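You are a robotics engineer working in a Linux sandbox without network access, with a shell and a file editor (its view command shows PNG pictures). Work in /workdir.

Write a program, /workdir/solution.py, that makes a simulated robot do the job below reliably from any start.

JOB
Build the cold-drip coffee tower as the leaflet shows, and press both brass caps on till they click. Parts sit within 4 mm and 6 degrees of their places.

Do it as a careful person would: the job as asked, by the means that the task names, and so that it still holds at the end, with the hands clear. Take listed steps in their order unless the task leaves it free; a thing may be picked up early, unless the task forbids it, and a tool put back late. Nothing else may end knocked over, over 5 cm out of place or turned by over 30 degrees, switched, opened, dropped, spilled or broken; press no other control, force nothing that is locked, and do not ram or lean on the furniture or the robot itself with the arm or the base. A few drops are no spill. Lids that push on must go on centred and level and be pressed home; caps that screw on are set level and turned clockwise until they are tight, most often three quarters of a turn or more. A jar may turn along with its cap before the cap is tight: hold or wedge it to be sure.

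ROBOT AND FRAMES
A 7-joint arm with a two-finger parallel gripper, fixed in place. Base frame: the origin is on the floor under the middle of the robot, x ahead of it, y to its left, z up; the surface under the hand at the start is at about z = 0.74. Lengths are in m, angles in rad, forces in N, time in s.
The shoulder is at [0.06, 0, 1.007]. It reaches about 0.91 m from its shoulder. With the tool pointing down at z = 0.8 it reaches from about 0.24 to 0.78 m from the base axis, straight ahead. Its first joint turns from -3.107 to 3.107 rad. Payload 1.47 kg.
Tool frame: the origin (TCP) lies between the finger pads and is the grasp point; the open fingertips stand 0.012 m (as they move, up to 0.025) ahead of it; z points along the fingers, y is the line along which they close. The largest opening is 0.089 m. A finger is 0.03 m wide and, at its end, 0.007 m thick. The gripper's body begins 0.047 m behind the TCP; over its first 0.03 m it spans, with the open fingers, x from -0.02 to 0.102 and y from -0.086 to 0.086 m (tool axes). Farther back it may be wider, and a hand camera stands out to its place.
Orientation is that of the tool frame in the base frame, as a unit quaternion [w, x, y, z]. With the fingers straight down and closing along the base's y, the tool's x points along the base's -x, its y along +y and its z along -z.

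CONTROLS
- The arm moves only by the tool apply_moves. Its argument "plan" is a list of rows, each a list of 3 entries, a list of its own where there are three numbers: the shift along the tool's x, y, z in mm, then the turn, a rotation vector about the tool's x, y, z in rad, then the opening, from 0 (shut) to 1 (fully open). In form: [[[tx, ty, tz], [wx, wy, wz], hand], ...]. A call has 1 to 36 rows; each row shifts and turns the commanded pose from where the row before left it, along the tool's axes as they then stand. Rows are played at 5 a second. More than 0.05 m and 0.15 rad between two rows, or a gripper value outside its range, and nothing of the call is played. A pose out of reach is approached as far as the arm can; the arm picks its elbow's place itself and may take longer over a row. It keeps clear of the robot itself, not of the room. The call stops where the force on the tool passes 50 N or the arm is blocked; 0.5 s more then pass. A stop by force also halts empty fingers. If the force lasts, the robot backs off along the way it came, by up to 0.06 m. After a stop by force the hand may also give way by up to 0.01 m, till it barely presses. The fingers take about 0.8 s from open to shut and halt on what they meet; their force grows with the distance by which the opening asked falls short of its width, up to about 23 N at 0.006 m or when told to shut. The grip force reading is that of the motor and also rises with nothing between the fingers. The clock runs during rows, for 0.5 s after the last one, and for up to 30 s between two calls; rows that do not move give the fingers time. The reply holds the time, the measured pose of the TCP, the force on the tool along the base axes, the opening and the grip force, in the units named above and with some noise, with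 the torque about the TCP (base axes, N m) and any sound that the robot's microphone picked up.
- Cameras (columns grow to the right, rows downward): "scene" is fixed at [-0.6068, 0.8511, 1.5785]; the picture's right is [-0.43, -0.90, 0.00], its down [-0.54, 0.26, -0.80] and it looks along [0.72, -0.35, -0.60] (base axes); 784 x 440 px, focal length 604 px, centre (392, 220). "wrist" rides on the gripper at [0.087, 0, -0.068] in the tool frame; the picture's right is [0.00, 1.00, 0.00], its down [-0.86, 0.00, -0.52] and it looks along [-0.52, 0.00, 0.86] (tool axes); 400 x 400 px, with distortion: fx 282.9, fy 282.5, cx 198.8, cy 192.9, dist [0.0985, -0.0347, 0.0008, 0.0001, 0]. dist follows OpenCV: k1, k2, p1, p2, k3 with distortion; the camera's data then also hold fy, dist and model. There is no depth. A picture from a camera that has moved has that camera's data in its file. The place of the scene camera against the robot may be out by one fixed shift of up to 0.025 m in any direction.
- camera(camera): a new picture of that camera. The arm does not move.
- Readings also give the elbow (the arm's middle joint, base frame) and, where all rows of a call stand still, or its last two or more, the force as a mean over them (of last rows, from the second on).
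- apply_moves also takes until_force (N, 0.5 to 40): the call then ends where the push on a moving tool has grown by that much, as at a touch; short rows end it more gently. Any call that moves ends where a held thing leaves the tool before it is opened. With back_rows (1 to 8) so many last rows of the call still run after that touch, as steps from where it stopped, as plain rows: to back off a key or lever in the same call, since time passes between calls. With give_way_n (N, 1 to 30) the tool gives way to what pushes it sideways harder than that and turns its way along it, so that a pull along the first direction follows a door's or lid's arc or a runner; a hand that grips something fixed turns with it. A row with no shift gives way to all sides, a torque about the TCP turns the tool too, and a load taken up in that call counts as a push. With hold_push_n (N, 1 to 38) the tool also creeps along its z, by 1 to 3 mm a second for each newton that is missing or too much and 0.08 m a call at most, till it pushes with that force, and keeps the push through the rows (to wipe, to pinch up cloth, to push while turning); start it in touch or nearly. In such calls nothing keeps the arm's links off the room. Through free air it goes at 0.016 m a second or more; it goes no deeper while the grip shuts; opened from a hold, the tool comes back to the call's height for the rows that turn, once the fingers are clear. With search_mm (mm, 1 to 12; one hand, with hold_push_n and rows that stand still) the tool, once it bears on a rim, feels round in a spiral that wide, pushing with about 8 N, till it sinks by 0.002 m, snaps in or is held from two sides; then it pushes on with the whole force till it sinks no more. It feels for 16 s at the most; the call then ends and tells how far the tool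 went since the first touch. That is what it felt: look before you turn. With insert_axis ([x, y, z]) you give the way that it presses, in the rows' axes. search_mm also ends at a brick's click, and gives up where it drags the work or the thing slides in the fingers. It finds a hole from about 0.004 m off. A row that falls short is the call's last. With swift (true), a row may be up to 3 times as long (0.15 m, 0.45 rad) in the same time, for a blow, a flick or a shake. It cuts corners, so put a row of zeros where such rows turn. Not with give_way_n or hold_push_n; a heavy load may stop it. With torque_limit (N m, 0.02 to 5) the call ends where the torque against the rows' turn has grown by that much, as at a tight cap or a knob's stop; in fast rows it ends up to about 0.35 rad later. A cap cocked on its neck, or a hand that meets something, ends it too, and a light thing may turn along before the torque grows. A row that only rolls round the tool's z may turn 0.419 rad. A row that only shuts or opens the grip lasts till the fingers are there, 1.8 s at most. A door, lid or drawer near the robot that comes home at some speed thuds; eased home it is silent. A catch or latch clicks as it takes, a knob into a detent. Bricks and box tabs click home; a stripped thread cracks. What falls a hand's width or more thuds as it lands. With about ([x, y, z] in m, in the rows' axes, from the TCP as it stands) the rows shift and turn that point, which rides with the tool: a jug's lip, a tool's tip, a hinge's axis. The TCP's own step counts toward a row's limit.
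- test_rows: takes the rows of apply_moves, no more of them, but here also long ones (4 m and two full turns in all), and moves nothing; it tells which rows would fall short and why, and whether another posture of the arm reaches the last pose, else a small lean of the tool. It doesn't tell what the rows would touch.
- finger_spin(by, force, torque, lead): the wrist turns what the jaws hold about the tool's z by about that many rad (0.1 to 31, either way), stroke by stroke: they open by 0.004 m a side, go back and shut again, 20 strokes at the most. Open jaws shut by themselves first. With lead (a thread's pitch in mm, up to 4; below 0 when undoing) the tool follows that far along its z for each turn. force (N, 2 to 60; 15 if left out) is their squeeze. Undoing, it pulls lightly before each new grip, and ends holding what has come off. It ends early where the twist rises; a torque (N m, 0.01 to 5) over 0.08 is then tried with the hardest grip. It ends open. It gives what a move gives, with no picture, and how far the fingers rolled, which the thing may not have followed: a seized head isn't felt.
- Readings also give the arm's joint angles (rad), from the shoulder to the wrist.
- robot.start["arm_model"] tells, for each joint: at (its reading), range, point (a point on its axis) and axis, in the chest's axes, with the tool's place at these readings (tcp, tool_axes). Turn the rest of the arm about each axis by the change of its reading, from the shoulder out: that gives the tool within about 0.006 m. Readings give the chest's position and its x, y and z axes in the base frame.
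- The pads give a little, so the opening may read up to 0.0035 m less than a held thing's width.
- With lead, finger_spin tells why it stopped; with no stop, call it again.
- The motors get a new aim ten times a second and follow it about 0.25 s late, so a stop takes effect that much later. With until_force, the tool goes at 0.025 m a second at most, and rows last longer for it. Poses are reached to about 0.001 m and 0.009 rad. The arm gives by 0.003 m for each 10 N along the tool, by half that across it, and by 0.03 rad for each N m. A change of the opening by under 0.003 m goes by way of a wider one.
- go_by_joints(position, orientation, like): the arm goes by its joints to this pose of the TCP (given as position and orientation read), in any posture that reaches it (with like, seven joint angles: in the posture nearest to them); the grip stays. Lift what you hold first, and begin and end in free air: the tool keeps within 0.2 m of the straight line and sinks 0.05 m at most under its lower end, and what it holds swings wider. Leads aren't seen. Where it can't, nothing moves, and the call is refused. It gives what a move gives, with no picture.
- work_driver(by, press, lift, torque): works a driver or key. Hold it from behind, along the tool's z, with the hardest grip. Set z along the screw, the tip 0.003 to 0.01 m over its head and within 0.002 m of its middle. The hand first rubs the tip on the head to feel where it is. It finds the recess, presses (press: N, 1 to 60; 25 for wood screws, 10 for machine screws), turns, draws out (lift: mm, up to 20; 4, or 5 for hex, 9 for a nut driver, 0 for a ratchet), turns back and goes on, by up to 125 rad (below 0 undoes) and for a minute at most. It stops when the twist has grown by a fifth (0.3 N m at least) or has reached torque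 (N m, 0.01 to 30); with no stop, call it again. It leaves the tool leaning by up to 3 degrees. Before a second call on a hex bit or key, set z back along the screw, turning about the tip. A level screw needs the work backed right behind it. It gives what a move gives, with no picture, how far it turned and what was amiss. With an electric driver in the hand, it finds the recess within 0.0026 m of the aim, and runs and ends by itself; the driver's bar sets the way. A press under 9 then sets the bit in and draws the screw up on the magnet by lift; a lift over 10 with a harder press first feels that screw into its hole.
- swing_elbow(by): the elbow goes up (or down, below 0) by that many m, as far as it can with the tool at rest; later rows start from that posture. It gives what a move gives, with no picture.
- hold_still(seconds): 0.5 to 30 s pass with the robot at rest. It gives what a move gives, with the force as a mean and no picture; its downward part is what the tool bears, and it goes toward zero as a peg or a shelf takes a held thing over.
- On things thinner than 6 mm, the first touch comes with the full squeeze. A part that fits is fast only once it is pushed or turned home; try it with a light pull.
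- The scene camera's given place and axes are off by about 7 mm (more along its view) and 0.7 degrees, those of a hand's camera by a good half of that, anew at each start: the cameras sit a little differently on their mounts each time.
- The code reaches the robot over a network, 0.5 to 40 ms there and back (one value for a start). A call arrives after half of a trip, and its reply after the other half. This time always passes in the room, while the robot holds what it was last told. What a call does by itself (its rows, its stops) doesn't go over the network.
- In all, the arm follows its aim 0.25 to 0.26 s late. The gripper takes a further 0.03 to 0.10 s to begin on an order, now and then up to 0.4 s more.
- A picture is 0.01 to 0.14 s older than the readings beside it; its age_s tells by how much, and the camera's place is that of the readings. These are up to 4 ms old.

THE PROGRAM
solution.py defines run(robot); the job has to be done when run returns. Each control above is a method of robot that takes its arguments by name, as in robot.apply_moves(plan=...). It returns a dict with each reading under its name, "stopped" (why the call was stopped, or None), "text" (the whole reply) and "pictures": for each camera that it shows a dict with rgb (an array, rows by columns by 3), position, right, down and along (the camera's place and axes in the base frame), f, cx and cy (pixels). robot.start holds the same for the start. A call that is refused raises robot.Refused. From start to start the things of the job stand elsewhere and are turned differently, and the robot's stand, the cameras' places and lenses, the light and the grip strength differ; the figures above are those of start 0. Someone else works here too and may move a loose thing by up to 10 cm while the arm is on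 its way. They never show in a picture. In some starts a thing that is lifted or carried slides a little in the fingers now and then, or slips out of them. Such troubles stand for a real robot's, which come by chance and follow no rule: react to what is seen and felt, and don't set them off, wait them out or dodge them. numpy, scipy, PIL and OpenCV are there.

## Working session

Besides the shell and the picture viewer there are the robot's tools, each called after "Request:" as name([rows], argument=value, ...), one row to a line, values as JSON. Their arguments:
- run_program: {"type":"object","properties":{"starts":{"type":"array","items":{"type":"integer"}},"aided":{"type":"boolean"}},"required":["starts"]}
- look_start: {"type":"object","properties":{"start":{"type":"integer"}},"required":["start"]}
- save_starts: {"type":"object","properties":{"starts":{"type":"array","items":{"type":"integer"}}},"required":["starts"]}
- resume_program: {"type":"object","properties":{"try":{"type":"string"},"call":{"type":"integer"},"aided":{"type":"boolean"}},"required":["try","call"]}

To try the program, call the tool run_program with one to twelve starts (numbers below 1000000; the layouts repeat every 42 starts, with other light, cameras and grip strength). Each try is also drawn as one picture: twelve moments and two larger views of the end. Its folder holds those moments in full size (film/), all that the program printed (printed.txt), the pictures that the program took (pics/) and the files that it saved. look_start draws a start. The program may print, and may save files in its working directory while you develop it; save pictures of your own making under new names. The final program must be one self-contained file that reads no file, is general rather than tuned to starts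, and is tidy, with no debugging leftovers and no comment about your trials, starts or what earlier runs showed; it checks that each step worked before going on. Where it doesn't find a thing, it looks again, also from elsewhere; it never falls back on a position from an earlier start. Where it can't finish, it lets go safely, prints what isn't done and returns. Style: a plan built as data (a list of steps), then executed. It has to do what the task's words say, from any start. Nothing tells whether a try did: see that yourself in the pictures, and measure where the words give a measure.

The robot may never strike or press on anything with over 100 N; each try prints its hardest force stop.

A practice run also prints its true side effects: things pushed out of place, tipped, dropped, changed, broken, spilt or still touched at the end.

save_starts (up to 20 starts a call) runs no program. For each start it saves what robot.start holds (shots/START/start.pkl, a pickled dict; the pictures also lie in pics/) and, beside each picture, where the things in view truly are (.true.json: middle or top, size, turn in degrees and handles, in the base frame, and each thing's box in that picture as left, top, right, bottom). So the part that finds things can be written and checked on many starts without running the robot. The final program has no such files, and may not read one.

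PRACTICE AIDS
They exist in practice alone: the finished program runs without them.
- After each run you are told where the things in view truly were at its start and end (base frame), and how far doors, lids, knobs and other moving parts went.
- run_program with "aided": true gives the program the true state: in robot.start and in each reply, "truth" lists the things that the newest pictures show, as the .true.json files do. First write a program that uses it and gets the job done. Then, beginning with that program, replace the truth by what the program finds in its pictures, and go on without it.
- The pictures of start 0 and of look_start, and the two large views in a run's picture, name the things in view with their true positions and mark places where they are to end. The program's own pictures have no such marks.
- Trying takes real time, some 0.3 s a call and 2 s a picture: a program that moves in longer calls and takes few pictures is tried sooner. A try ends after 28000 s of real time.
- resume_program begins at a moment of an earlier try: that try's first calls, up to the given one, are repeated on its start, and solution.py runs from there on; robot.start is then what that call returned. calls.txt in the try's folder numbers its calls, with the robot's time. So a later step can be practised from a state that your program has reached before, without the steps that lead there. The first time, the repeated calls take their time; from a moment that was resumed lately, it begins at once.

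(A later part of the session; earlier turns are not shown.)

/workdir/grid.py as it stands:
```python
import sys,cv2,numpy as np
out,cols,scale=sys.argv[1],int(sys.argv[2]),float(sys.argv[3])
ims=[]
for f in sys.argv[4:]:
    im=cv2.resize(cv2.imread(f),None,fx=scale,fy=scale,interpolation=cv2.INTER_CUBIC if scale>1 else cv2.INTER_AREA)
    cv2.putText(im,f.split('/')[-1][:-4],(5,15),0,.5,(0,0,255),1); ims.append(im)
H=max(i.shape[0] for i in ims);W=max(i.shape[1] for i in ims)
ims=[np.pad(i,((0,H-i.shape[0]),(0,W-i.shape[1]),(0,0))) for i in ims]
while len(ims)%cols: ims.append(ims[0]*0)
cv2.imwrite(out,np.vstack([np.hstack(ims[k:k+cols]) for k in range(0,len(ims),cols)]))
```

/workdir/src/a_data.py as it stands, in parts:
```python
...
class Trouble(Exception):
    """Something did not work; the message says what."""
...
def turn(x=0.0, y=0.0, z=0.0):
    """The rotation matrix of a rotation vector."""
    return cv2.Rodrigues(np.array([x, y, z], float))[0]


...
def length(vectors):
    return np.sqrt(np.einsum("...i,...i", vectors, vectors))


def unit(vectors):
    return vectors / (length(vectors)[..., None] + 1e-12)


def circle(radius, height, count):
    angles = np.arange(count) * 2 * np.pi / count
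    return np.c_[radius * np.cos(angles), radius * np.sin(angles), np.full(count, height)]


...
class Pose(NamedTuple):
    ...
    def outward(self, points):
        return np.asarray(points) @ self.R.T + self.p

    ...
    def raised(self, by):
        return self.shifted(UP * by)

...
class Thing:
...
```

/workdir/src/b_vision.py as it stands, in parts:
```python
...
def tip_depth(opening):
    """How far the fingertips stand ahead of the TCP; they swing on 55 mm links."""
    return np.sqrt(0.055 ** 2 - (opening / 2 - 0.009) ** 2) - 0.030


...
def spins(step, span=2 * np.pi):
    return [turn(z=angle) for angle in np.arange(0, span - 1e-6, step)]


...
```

```bash
cd /workdir && ls runs/005_start0/pics runs/006_start38/pics runs/007_start38/pics | grep png | tr '\n' ' '; python grid.py v/a.png 5 0.6 runs/005_start0/pics/*wrist.png
```

```text
000_scene.png 000_wrist.png 003_wrist.png 005_wrist.png 007_wrist.png 009_wrist.png 011_wrist.png 014_wrist.png 016_wrist.png 018_wrist.png 020_wrist.png 023_wrist.png 025_wrist.png 027_wrist.png 000_scene.png 000_wrist.png 008_wrist.png 013_wrist.png 017_wrist.png 022_wrist.png 027_wrist.png 032_wrist.png 036_wrist.png 041_wrist.png 046_wrist.png 051_wrist.png 056_wrist.png 061_wrist.png 066_wrist.png 071_wrist.png 075_wrist.png 080_wrist.png 086_wrist.png 090_wrist.png 095_wrist.png 100_wrist.png 105_wrist.png 109_wrist.png 114_wrist.png 118_wrist.png 123_wrist.png 128_wrist.png 132_wrist.png 134_wrist.png 136_wrist.png 138_wrist.png 000_scene.png 000_wrist.png 069_wrist.png 073_wrist.png 076_wrist.png 080_wrist.png 084_wrist.png 087_wrist.png 091_wrist.png 095_wrist.png 098_wrist.png 102_wrist.png 106_wrist.png 
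```

View /workdir/v/a.png

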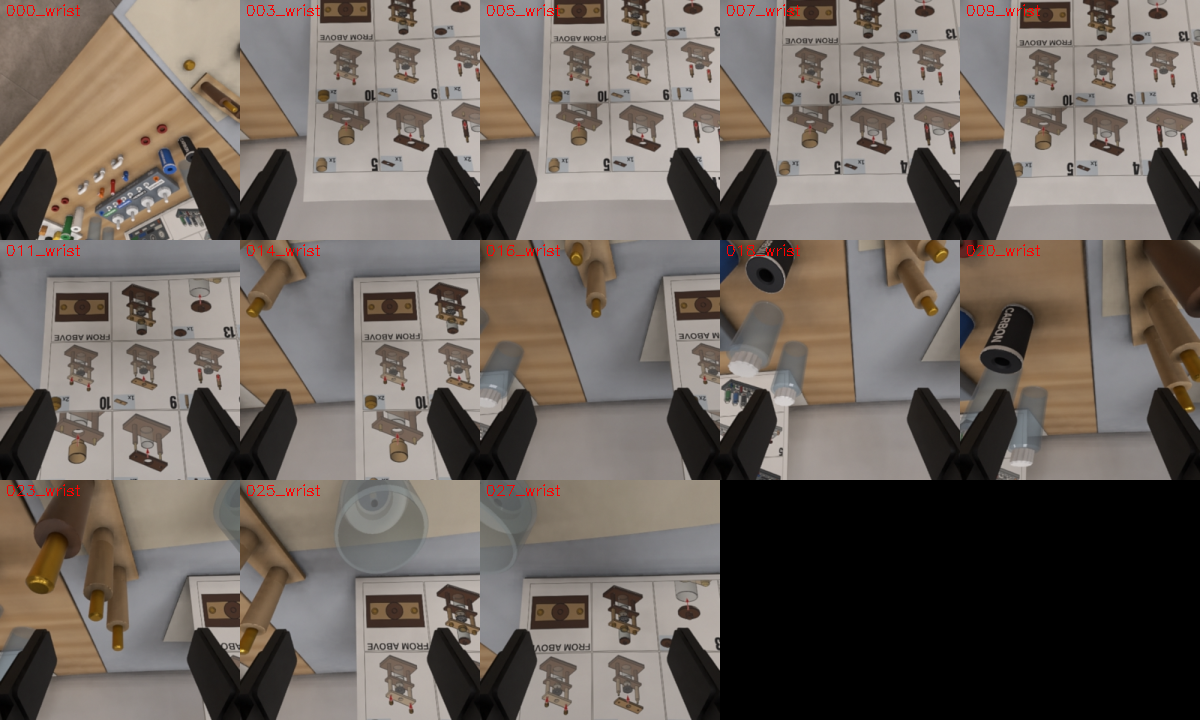

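```bash
cd /workdir && python - <<'E'
import cv2,numpy as np
ims=[cv2.resize(cv2.imread(f'runs/006_start38/pics/{n}_wrist.png')[::-1,::-1],None,fx=1.8,fy=1.8,interpolation=cv2.INTER_CUBIC) for n in (132,134,136,138)]
cv2.imwrite('v/a.png',np.vstack([np.hstack(ims[:2]),np.hstack(ims[2:])]))
E
```

```text
(no output)
```

View /workdir/v/a.png

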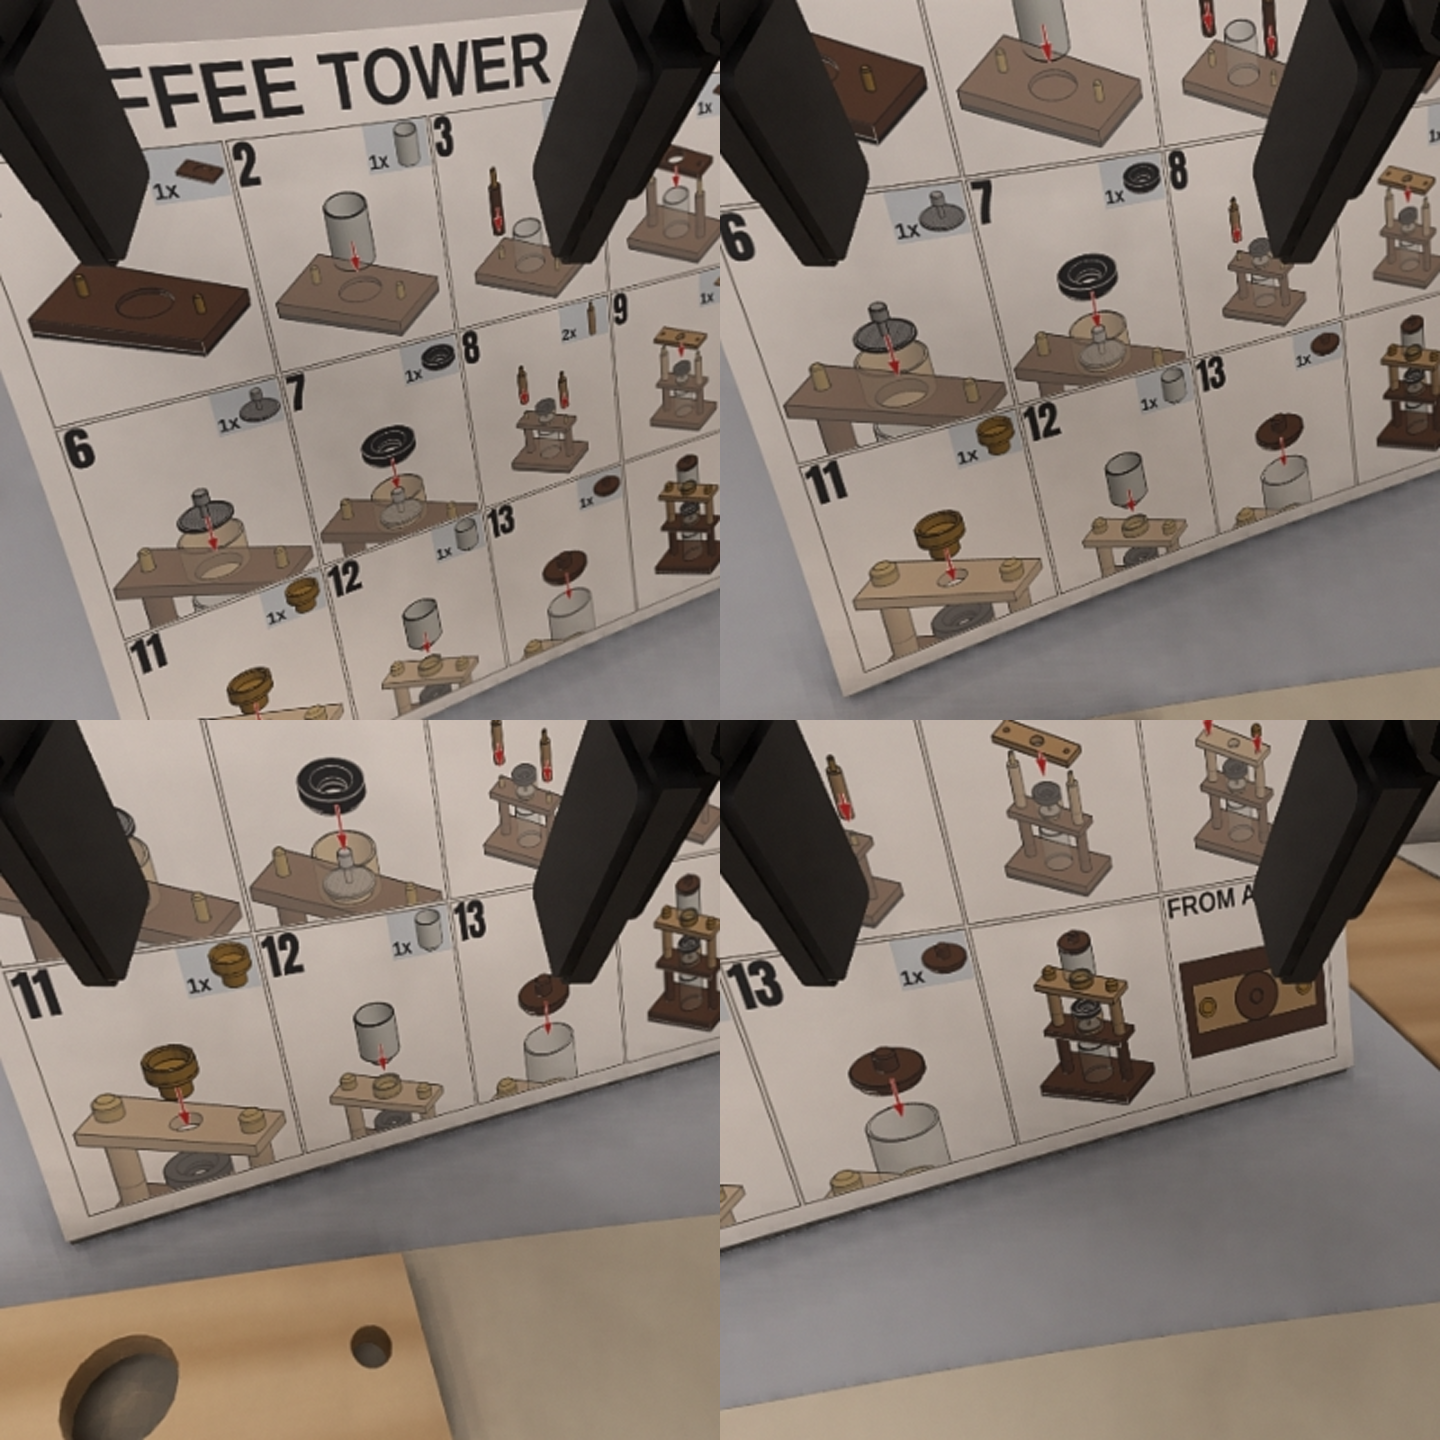

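```bash
cd /workdir && python - <<'E'
import pickle,glob,json,numpy as np
C=[];Z=[];P=[]
for f in sorted(glob.glob('shots/*/start.pkl')):
    s=pickle.load(open(f,'rb')); C.append(s['chest position']); P.append(s['position']+s['joint angles'])
    T=json.load(open(f.replace('start.pkl','pics/000_scene.true.json')))['things']
    Z+= [(t['foot_top_z'][0],t['tilt']) for t in T if t['name']=='tower base']
np.set_printoptions(suppress=True,precision=4,linewidth=200)
print(np.min(C,0),np.max(C,0),np.min(Z,0),np.max(Z,0)); print(np.min(P,0),np.max(P,0)); print(s.keys()); print(s['arm_model']['range'])
E
cat > src/c_room.py <<'E'
# ---------------------------------------------------------------- room to move

SHOULDER = np.array([0.06, 0.0, 1.007])
UPPER_ARM, FOREARM, WRIST_OFFSET, HAND = 0.298, 0.351, 0.076, 0.247
DOWN = np.diag([1.0, -1.0, -1.0])
FINGER = ((0, 7), (10, 8.5), (20, 10), (35, 16), (46, 24), (54, 30), (61, 36), (75, 42))  # mm from the tip, thickness
PALM = ((0, -50, -82, 35), (0, 0, -82, 35), (0, 50, -82, 35), (0, 0, -130, 48), (0, 0, -185, 48),
        (0, 0, -245, 55), (93, 0, -78, 32), (60, 0, -120, 30))  # balls: x, y, z, radius in mm
PLAY = 6 * MM  # between an open finger and the part


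def bearing(point):
    return np.arctan2(point[1] - SHOULDER[1], point[0] - SHOULDER[0])


def hand(yaw, lean=0.0):
    """The tool's axes: fingers down, the camera's side toward yaw, the fingers leant that way."""
    return turn(z=yaw) @ turn(y=-lean) @ DOWN


def tipping(axis):
    """The rotation vector that takes the vertical to this axis."""
    return unit(np.cross(UP, axis + [1e-9, 0, 0])) * np.arccos(np.clip(axis[2], -1, 1))


def to_polar(tool):
    """Bearing, radius, height, yaw and two tilts of the tool, as seen from the shoulder."""
    heading = bearing(tool.p)
    axes = turn(z=-heading) @ tool.R @ DOWN
    tilt = tipping(axes[:, 2])
    yaw = Pose(tool.p, turn(*-tilt) @ axes).yaw
    return np.array([heading, length(tool.p[:2] - SHOULDER[:2]), tool.p[2], yaw, tilt[0], tilt[1]])


def from_polar(polar):
    heading, radius, height, yaw, *tilt = polar
    place = np.r_[SHOULDER[:2], 0] + turn(z=heading) @ [radius, 0, height]
    return Pose(place, turn(z=heading) @ turn(*tilt) @ hand(yaw))


def wrist_of(tool):
    axis = tool.R[:, 2]
    inward = SHOULDER - tool.p
    return tool.p - HAND * axis + WRIST_OFFSET * unit(inward - (inward @ axis) * axis)


def spare_reach(tool):
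    """How far the arm is from being stretched out or folded up."""
    span = length(wrist_of(tool) - SHOULDER)
    return min(UPPER_ARM + FOREARM - span, span - 0.17)


def drawn_in(polar):
    """The same pose, nearer to the shoulder if it is too far."""
    polar = polar.copy()
    while polar[1] > 0.45 and spare_reach(from_polar(polar)) < 0.004:
        polar[1] -= 0.004
    return polar


def arm_points(tool):
    """Points along the forearm and the upper arm, with the elbow up."""
    wrist = wrist_of(tool)
    span, way = length(wrist - SHOULDER), unit(wrist - SHOULDER)
    along = (UPPER_ARM ** 2 - FOREARM ** 2 + span ** 2) / (2 * span)
    elbow = SHOULDER + along * way + np.sqrt(max(UPPER_ARM ** 2 - along ** 2, 0)) * unit(UP - way[2] * way)
    return np.linspace(wrist, elbow, 7)


def hand_balls(opening):
    """The hand as rows of x, y, z, radius and the clearance that it should have."""
    tip = tip_depth(opening) / MM
    fingers = [(x, side * (opening / MM / 2 + out), tip - back, 0, 4 + back / 8)
               for side in (-1, 1) for x in np.linspace(-15, 15, 5) for back, out in ((0, 0), *FINGER)]
    return np.array(fingers + [(*ball, 22) for ball in PALM]) * MM


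def beyond(*gaps):
    """The signed distance from a solid, given those from its faces."""
    gaps = np.stack(gaps, -1)
    return length(np.maximum(gaps, 0)) + np.minimum(gaps.max(-1), 0)


def distance_to(thing, points):
    """From points to a thing; an upright one counts as reaching down to the table."""
    x, y, z = np.moveaxis(thing.pose.inward(points) / MM, -1, 0)
    if thing.name == "leaflet":
        return MM * beyond(np.abs(x) - 210, z * np.cos(LEAFLET_SLOPE) - y * np.sin(LEAFLET_SLOPE) - 4, z - 266)
    shape = thing.shape
    under = -z - (1000 if thing.pose.tilt < 0.5 else 0)
    gaps = [beyond(np.abs(x) - dx, np.abs(y - at) - dy, z - high, under) for at, dx, dy, high in shape.boxes]
    for at, radius, _, high in shape.drums:
        out = np.hypot(x - at, y)
        hollow = shape.bore - out if 0 < shape.bore < radius else under
        gaps.append(beyond(out - radius, hollow, z - high))
    return MM * np.min(gaps, 0)


class Room:
    """The space that the things leave for the arm."""

    def __init__(self, things):
        self.things = things
        kit = [thing.middle for thing in things if thing.name != "leaflet"] + [SHOULDER]
        self.border = ConvexHull(np.vstack([point + circle(0.07, 0, 8) for point in kit])[:, :2]).equations

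    def leeway(self, tools, opening, load=()):
        """For each tool pose the least clearance, as a share of the one wished for; load is held points."""
        balls = np.vstack([hand_balls(opening), *([*point, 0, 0.015] for point in load)])
        centres = np.array([np.vstack([tool.outward(balls[:, :3]), arm_points(tool)]) for tool in tools])
        radii, wishes = np.vstack([balls[:, 3:], np.tile([0.05, 0.03], (centres.shape[1] - len(balls), 1))]).T
        gaps = np.min([distance_to(thing, centres) for thing in self.things], 0)
        gaps = np.minimum(gaps, centres[..., 2] - TABLE + 2 * MM * (radii == 0))
        return np.minimum(((gaps - radii) / wishes).min(1), 1)

    def trespass(self, tool):
        """How far the camera goes low outside the kit, where strange things may stand."""
        camera = tool.outward(np.array(PALM[-2][:3]) * MM)
        out = (self.border @ [camera[0], camera[1], 1]).max()
        return max(0.0, min(out + 0.03, TABLE + 0.2 - camera[2]))

    def costs(self, tools, opening, lift):
        """How awkward each tool pose is to come down to from lift above it; infinite where it can't be done."""
        costs = np.full(len(tools), np.inf)
        for i, (tool, leeway) in enumerate(zip(tools, self.leeway(tools, opening))):
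            spare = min(spare_reach(tool), spare_reach(tool.raised(lift)))
            if leeway > 0.2 and spare > 0.004:
                yaw, *tilt = to_polar(tool)[3:]
                if abs(yaw) < 2.6 and np.hypot(*tilt) < 1:
                    costs[i] = (6 * (1 - leeway) ** 2 + 4 * max(0, 1 - spare / 0.03) ** 2 + 0.1 * yaw ** 2
                                + 0.5 * np.hypot(tilt[0], tilt[1] + 0.2) + 30 * self.trespass(tool))
        return costs

    def route(self, start, goal, opening, load=()):
        """Tool poses up from start, over everything and down to goal; both are given in polar form."""
        ends = self.leeway([from_polar(start), from_polar(goal)], opening, load)
        near = length(from_polar(start).p[:2] - from_polar(goal).p[:2]) < 0.03 and abs(start[3] - goal[3]) < 0.4
        hang = max([0.025, *(point[2] for point in load)])
        lowest = max(min(start[2], goal[2]), 0 if near else TABLE + 0.095 + hang)
        options = []
        for height in np.arange(lowest, 1.26, 0.025):
            up, over = (drawn_in(np.r_[end[:2], max(end[2], height), end[3:]]) for end in (start, goal))
            legs = [sweep(start, up), sweep(up, over), sweep(over, goal)]
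            lack = max(wish - self.leeway(leg, opening, load).min()
                       for leg, wish in zip(legs, (ends[0], ends.min() if near else 1, ends[1])) if leg)
            options.append((lack, height, sum(legs, [])))
            if lack < 0.1:
                break
        lack, _, tools = min(options)
        if lack > 0.7:
            raise Trouble("there is no free way for the arm")
        return tools


def sweep(start, goal):
    """Tool poses between two polar ones, a row apart."""
    change = goal - start
    shift = length(change[:3] * [max(start[1], goal[1]), 1, 1])
    twist = abs(change[0] + change[3]) + length(change[4:]) + abs(change[0]) * max(length(start[4:]), length(goal[4:]))
    count = int(np.ceil(max(shift / 0.04, twist / 0.135)))
    return [from_polar(start + change * (i + 1) / count) for i in range(count)]


def grips(shape):
    """Ways to hold a part: the tool's pose in the part's frame, and how much worse than the plain way it is."""
    hold, pad = shape.hold, 11
    rolls, offsets = ((0,), (0,)) if shape.is_round else ((0, -0.15, 0.15, -0.28, 0.28), range(-60, 61, 15))
    for lean, roll, offset in itertools.product(np.linspace(-0.6, 0.6, 17), rolls, offsets):
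        height = max(hold.tip + pad / np.cos(lean), hold.floor + pad * np.cos(lean) + 15 * abs(np.sin(lean)))
        axes = turn(x=roll) @ hand(0, lean)
        pads = np.array([offset, -5 * roll, height - 20 * abs(roll)]) * MM
        tool = Pose(pads - axes[:, 2] * (tip_depth(hold.width * MM) - pad * MM), axes)
        yield tool, 2 * abs(lean) + 6 * lean ** 2 + 25 * abs(roll) + (offset / 35) ** 2


def likenesses(shape, pose):
    """The poses in which a part looks the same as in this one."""
    return [Pose(pose.p, pose.R @ spin) for spin in spins(np.pi / 18 if shape.is_round else np.pi)]


def headroom(shape):
    """How far above its grip the hand is clear of a part and sees it."""
    return max(0.055, shape.height - shape.hold.tip * MM + 0.02)


def best_tool(room, shape, pose, grip, opening, lift):
    """The cost and the tool's pose for holding a part at this pose with this grip."""
    tools = [like @ grip for like in likenesses(shape, pose)]
    costs = room.costs(tools, opening, lift)
    return costs.min(), tools[costs.argmin()]


E
cat > dev/tplan.py <<'E'
import sys,pickle,time,glob,json
exec(''.join(open(f).read() for f in sorted(glob.glob('src/[abc]_*.py'))))
np.set_printoptions(suppress=True,linewidth=200,precision=2)
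NAME={'tower base':'base','coffee beaker':'beaker','brass dripper':'dripper'}
def things_of(n):
    T={}
    for f in glob.glob(f'shots/{n}/pics/*.true.json'):
        for t in json.load(open(f))['things']: T[(t['name'],tuple(t['centre']))]=t
    out=[]
    for t in T.values():
        name=NAME.get(t['name'],t['name'])
        if name in SHAPES: out.append(Thing(name,Pose(np.array(t['centre'])-UP*SHAPES[name].height/2,turn(z=np.radians(t['yaw'])))))
    return out
for n in map(int,sys.argv[1:]):
    things=things_of(n); base=[t for t in things if t.name=='base'][0]; loose=[t for t in things if t is not base]; msg=[]; t0=time.time()
    for s in PLAN:
        if s.action!='fit': continue
        c=[t for t in loose if t.name==s.part]; seat=base.pose@Pose(np.array([s.side*PIN,0,s.height*MM]),np.eye(3))
        if not c: things.append(Thing(s.part,seat)); continue
        part=c[0]; loose.remove(part); sh=part.shape; room=Room([t for t in things if t is not part]); best=(np.inf,None)
        w=sh.hold.width*MM
        for g,c0 in sorted(grips(sh),key=lambda x:x[1]):
            if c0>best[0]: break
            c1,t1=best_tool(room,sh,part.pose,g,w+2*PLAY,headroom(sh))
            if c0+c1>=best[0]: continue
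            c2,t2=best_tool(room,sh,seat,g,w+(.003 if s.part=='mesh filter' else 2*PLAY),s.travel*MM+.025)
            if c0+c1+c2<best[0]: best=(c0+c1+c2,g,c0,c1,c2)
        if best[0]>3: msg.append(f"{s.part} "+('NONE' if best[1] is None else f"{best[2]:.1f}/{best[3]:.1f}/{best[4]:.1f} {tipping(-best[1].R[:,2])[:2]}"))
        part.pose=seat
    print(n,round(time.time()-t0,1),'; '.join(msg))
E
export OMP_NUM_THREADS=1 OPENBLAS_NUM_THREADS=1; python dev/tplan.py $(seq 0 41)
```

```text
[-0.0002 -0.0002  1.0068] [0.0002 0.0002 1.0072] [0.741 0.   ] [0.741 0.   ]
[-0.0531 -0.5306  0.989  -1.632  -0.789  -1.213   1.628  -0.649   1.154  -2.548 ] [0.4809 0.5225 1.0949 1.801  0.183  0.459  2.426  0.01   1.555  2.627 ]
dict_keys(['stopped', 'text', 'time', 'position', 'orientation', 'contact_force', 'wrist_torque', 'opening', 'gripper_force', 'joint angles', 'elbow', 'chest position', 'chest axes', 'pictures', 'arm_model'])
[[-3.05433, 3.05433], [-2.02458, 2.05949], [-3.05433, 3.05433], [-0.05236, 3.15905], [-3.05433, 3.05433], [-1.65806, 3.10669], [-3.05433, 3.05433]]
0 1.1 pale shelf 0.6/2.7/0.3 [ 0.   -0.15]
1 1.0 
2 1.3 
3 1.2 
4 2.2 pale shelf 8.8/5.7/0.2 [0.28 0.08]
5 1.7 pale shelf 1.3/4.0/0.3 [ 0.  -0.3]
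6 1.2 
7 1.5 pale shelf 4.4/2.4/0.2 [-0.15 -0.15]
8 2.2 pale shelf NONE; brass cap 0.0/4.9/0.1 [0. 0.]
9 1.8 mesh filter 0.4/3.3/3.6 [ 0.   -0.15]; pale shelf 4.7/4.8/0.3 [0.15 0.08]
10 1.3 pale shelf 0.4/2.3/0.3 [ 0.   -0.15]
11 1.0 
12 1.2 
13 1.1 
14 1.7 pale shelf 4.7/3.2/0.1 [0.15 0.08]; dripper 1.6/1.5/0.2 [ 0.   -0.37]
15 2.1 pale shelf NONE; dripper 0.2/6.3/0.1 [ 0.   -0.07]
16 2.4 pale shelf 8.5/6.6/0.2 [-0.28 -0.23]; brass cap 1.6/0.6/1.1 [0.   0.37]
17 1.3 pale shelf 1.2/3.5/0.3 [ 0.   -0.15]
18 1.5 pale shelf 4.2/2.7/0.3 [-0.15 -0.15]
19 1.4 brass cap 0.4/2.4/0.4 [ 0.   -0.15]
20 1.3 pale shelf 0.9/2.1/0.3 [0.   0.22]; dripper 1.6/1.4/0.2 [ 0.   -0.37]
21 2.2 pale shelf 4.9/7.3/0.2 [-0.15 -0.15]; dripper 0.4/6.5/0.1 [ 0.   -0.15]
22 1.4 
23 1.6 pale shelf 4.4/1.6/0.4 [0.15 0.15]
24 1.1 
25 1.6 pale shelf 3.8/3.8/0.4 [0.   0.45]
26 1.3 
27 1.2 pale shelf 0.6/2.5/0.3 [ 0.   -0.15]
28 2.0 pale shelf 7.6/4.7/0.4 [0.28 0.15]
29 1.6 pale shelf 4.1/1.8/0.3 [0.15 0.08]; dripper 0.2/4.0/0.1 [ 0.   -0.07]
30 1.3 
31 1.7 pale shelf 0.6/5.0/0.3 [ 0.   -0.15]
32 2.7 pale shelf 7.6/4.4/0.4 [0.28 0.15]; brass cap 1.6/5.5/0.5 [ 0.   -0.37]
33 1.2 
34 1.0 
35 1.1 
36 1.1 
37 1.2 dark shelf 0.0/3.6/0.1 [0. 0.]
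38 1.3 pale shelf 0.2/2.8/0.3 [ 0.   -0.07]
39 1.1 
40 1.2 pale shelf 2.8/2.2/0.4 [ 0.   -0.45]
41 1.5 pale shelf 0.9/4.0/0.4 [0.   0.22]; dripper 0.4/3.1/0.1 [ 0.   -0.15]
```

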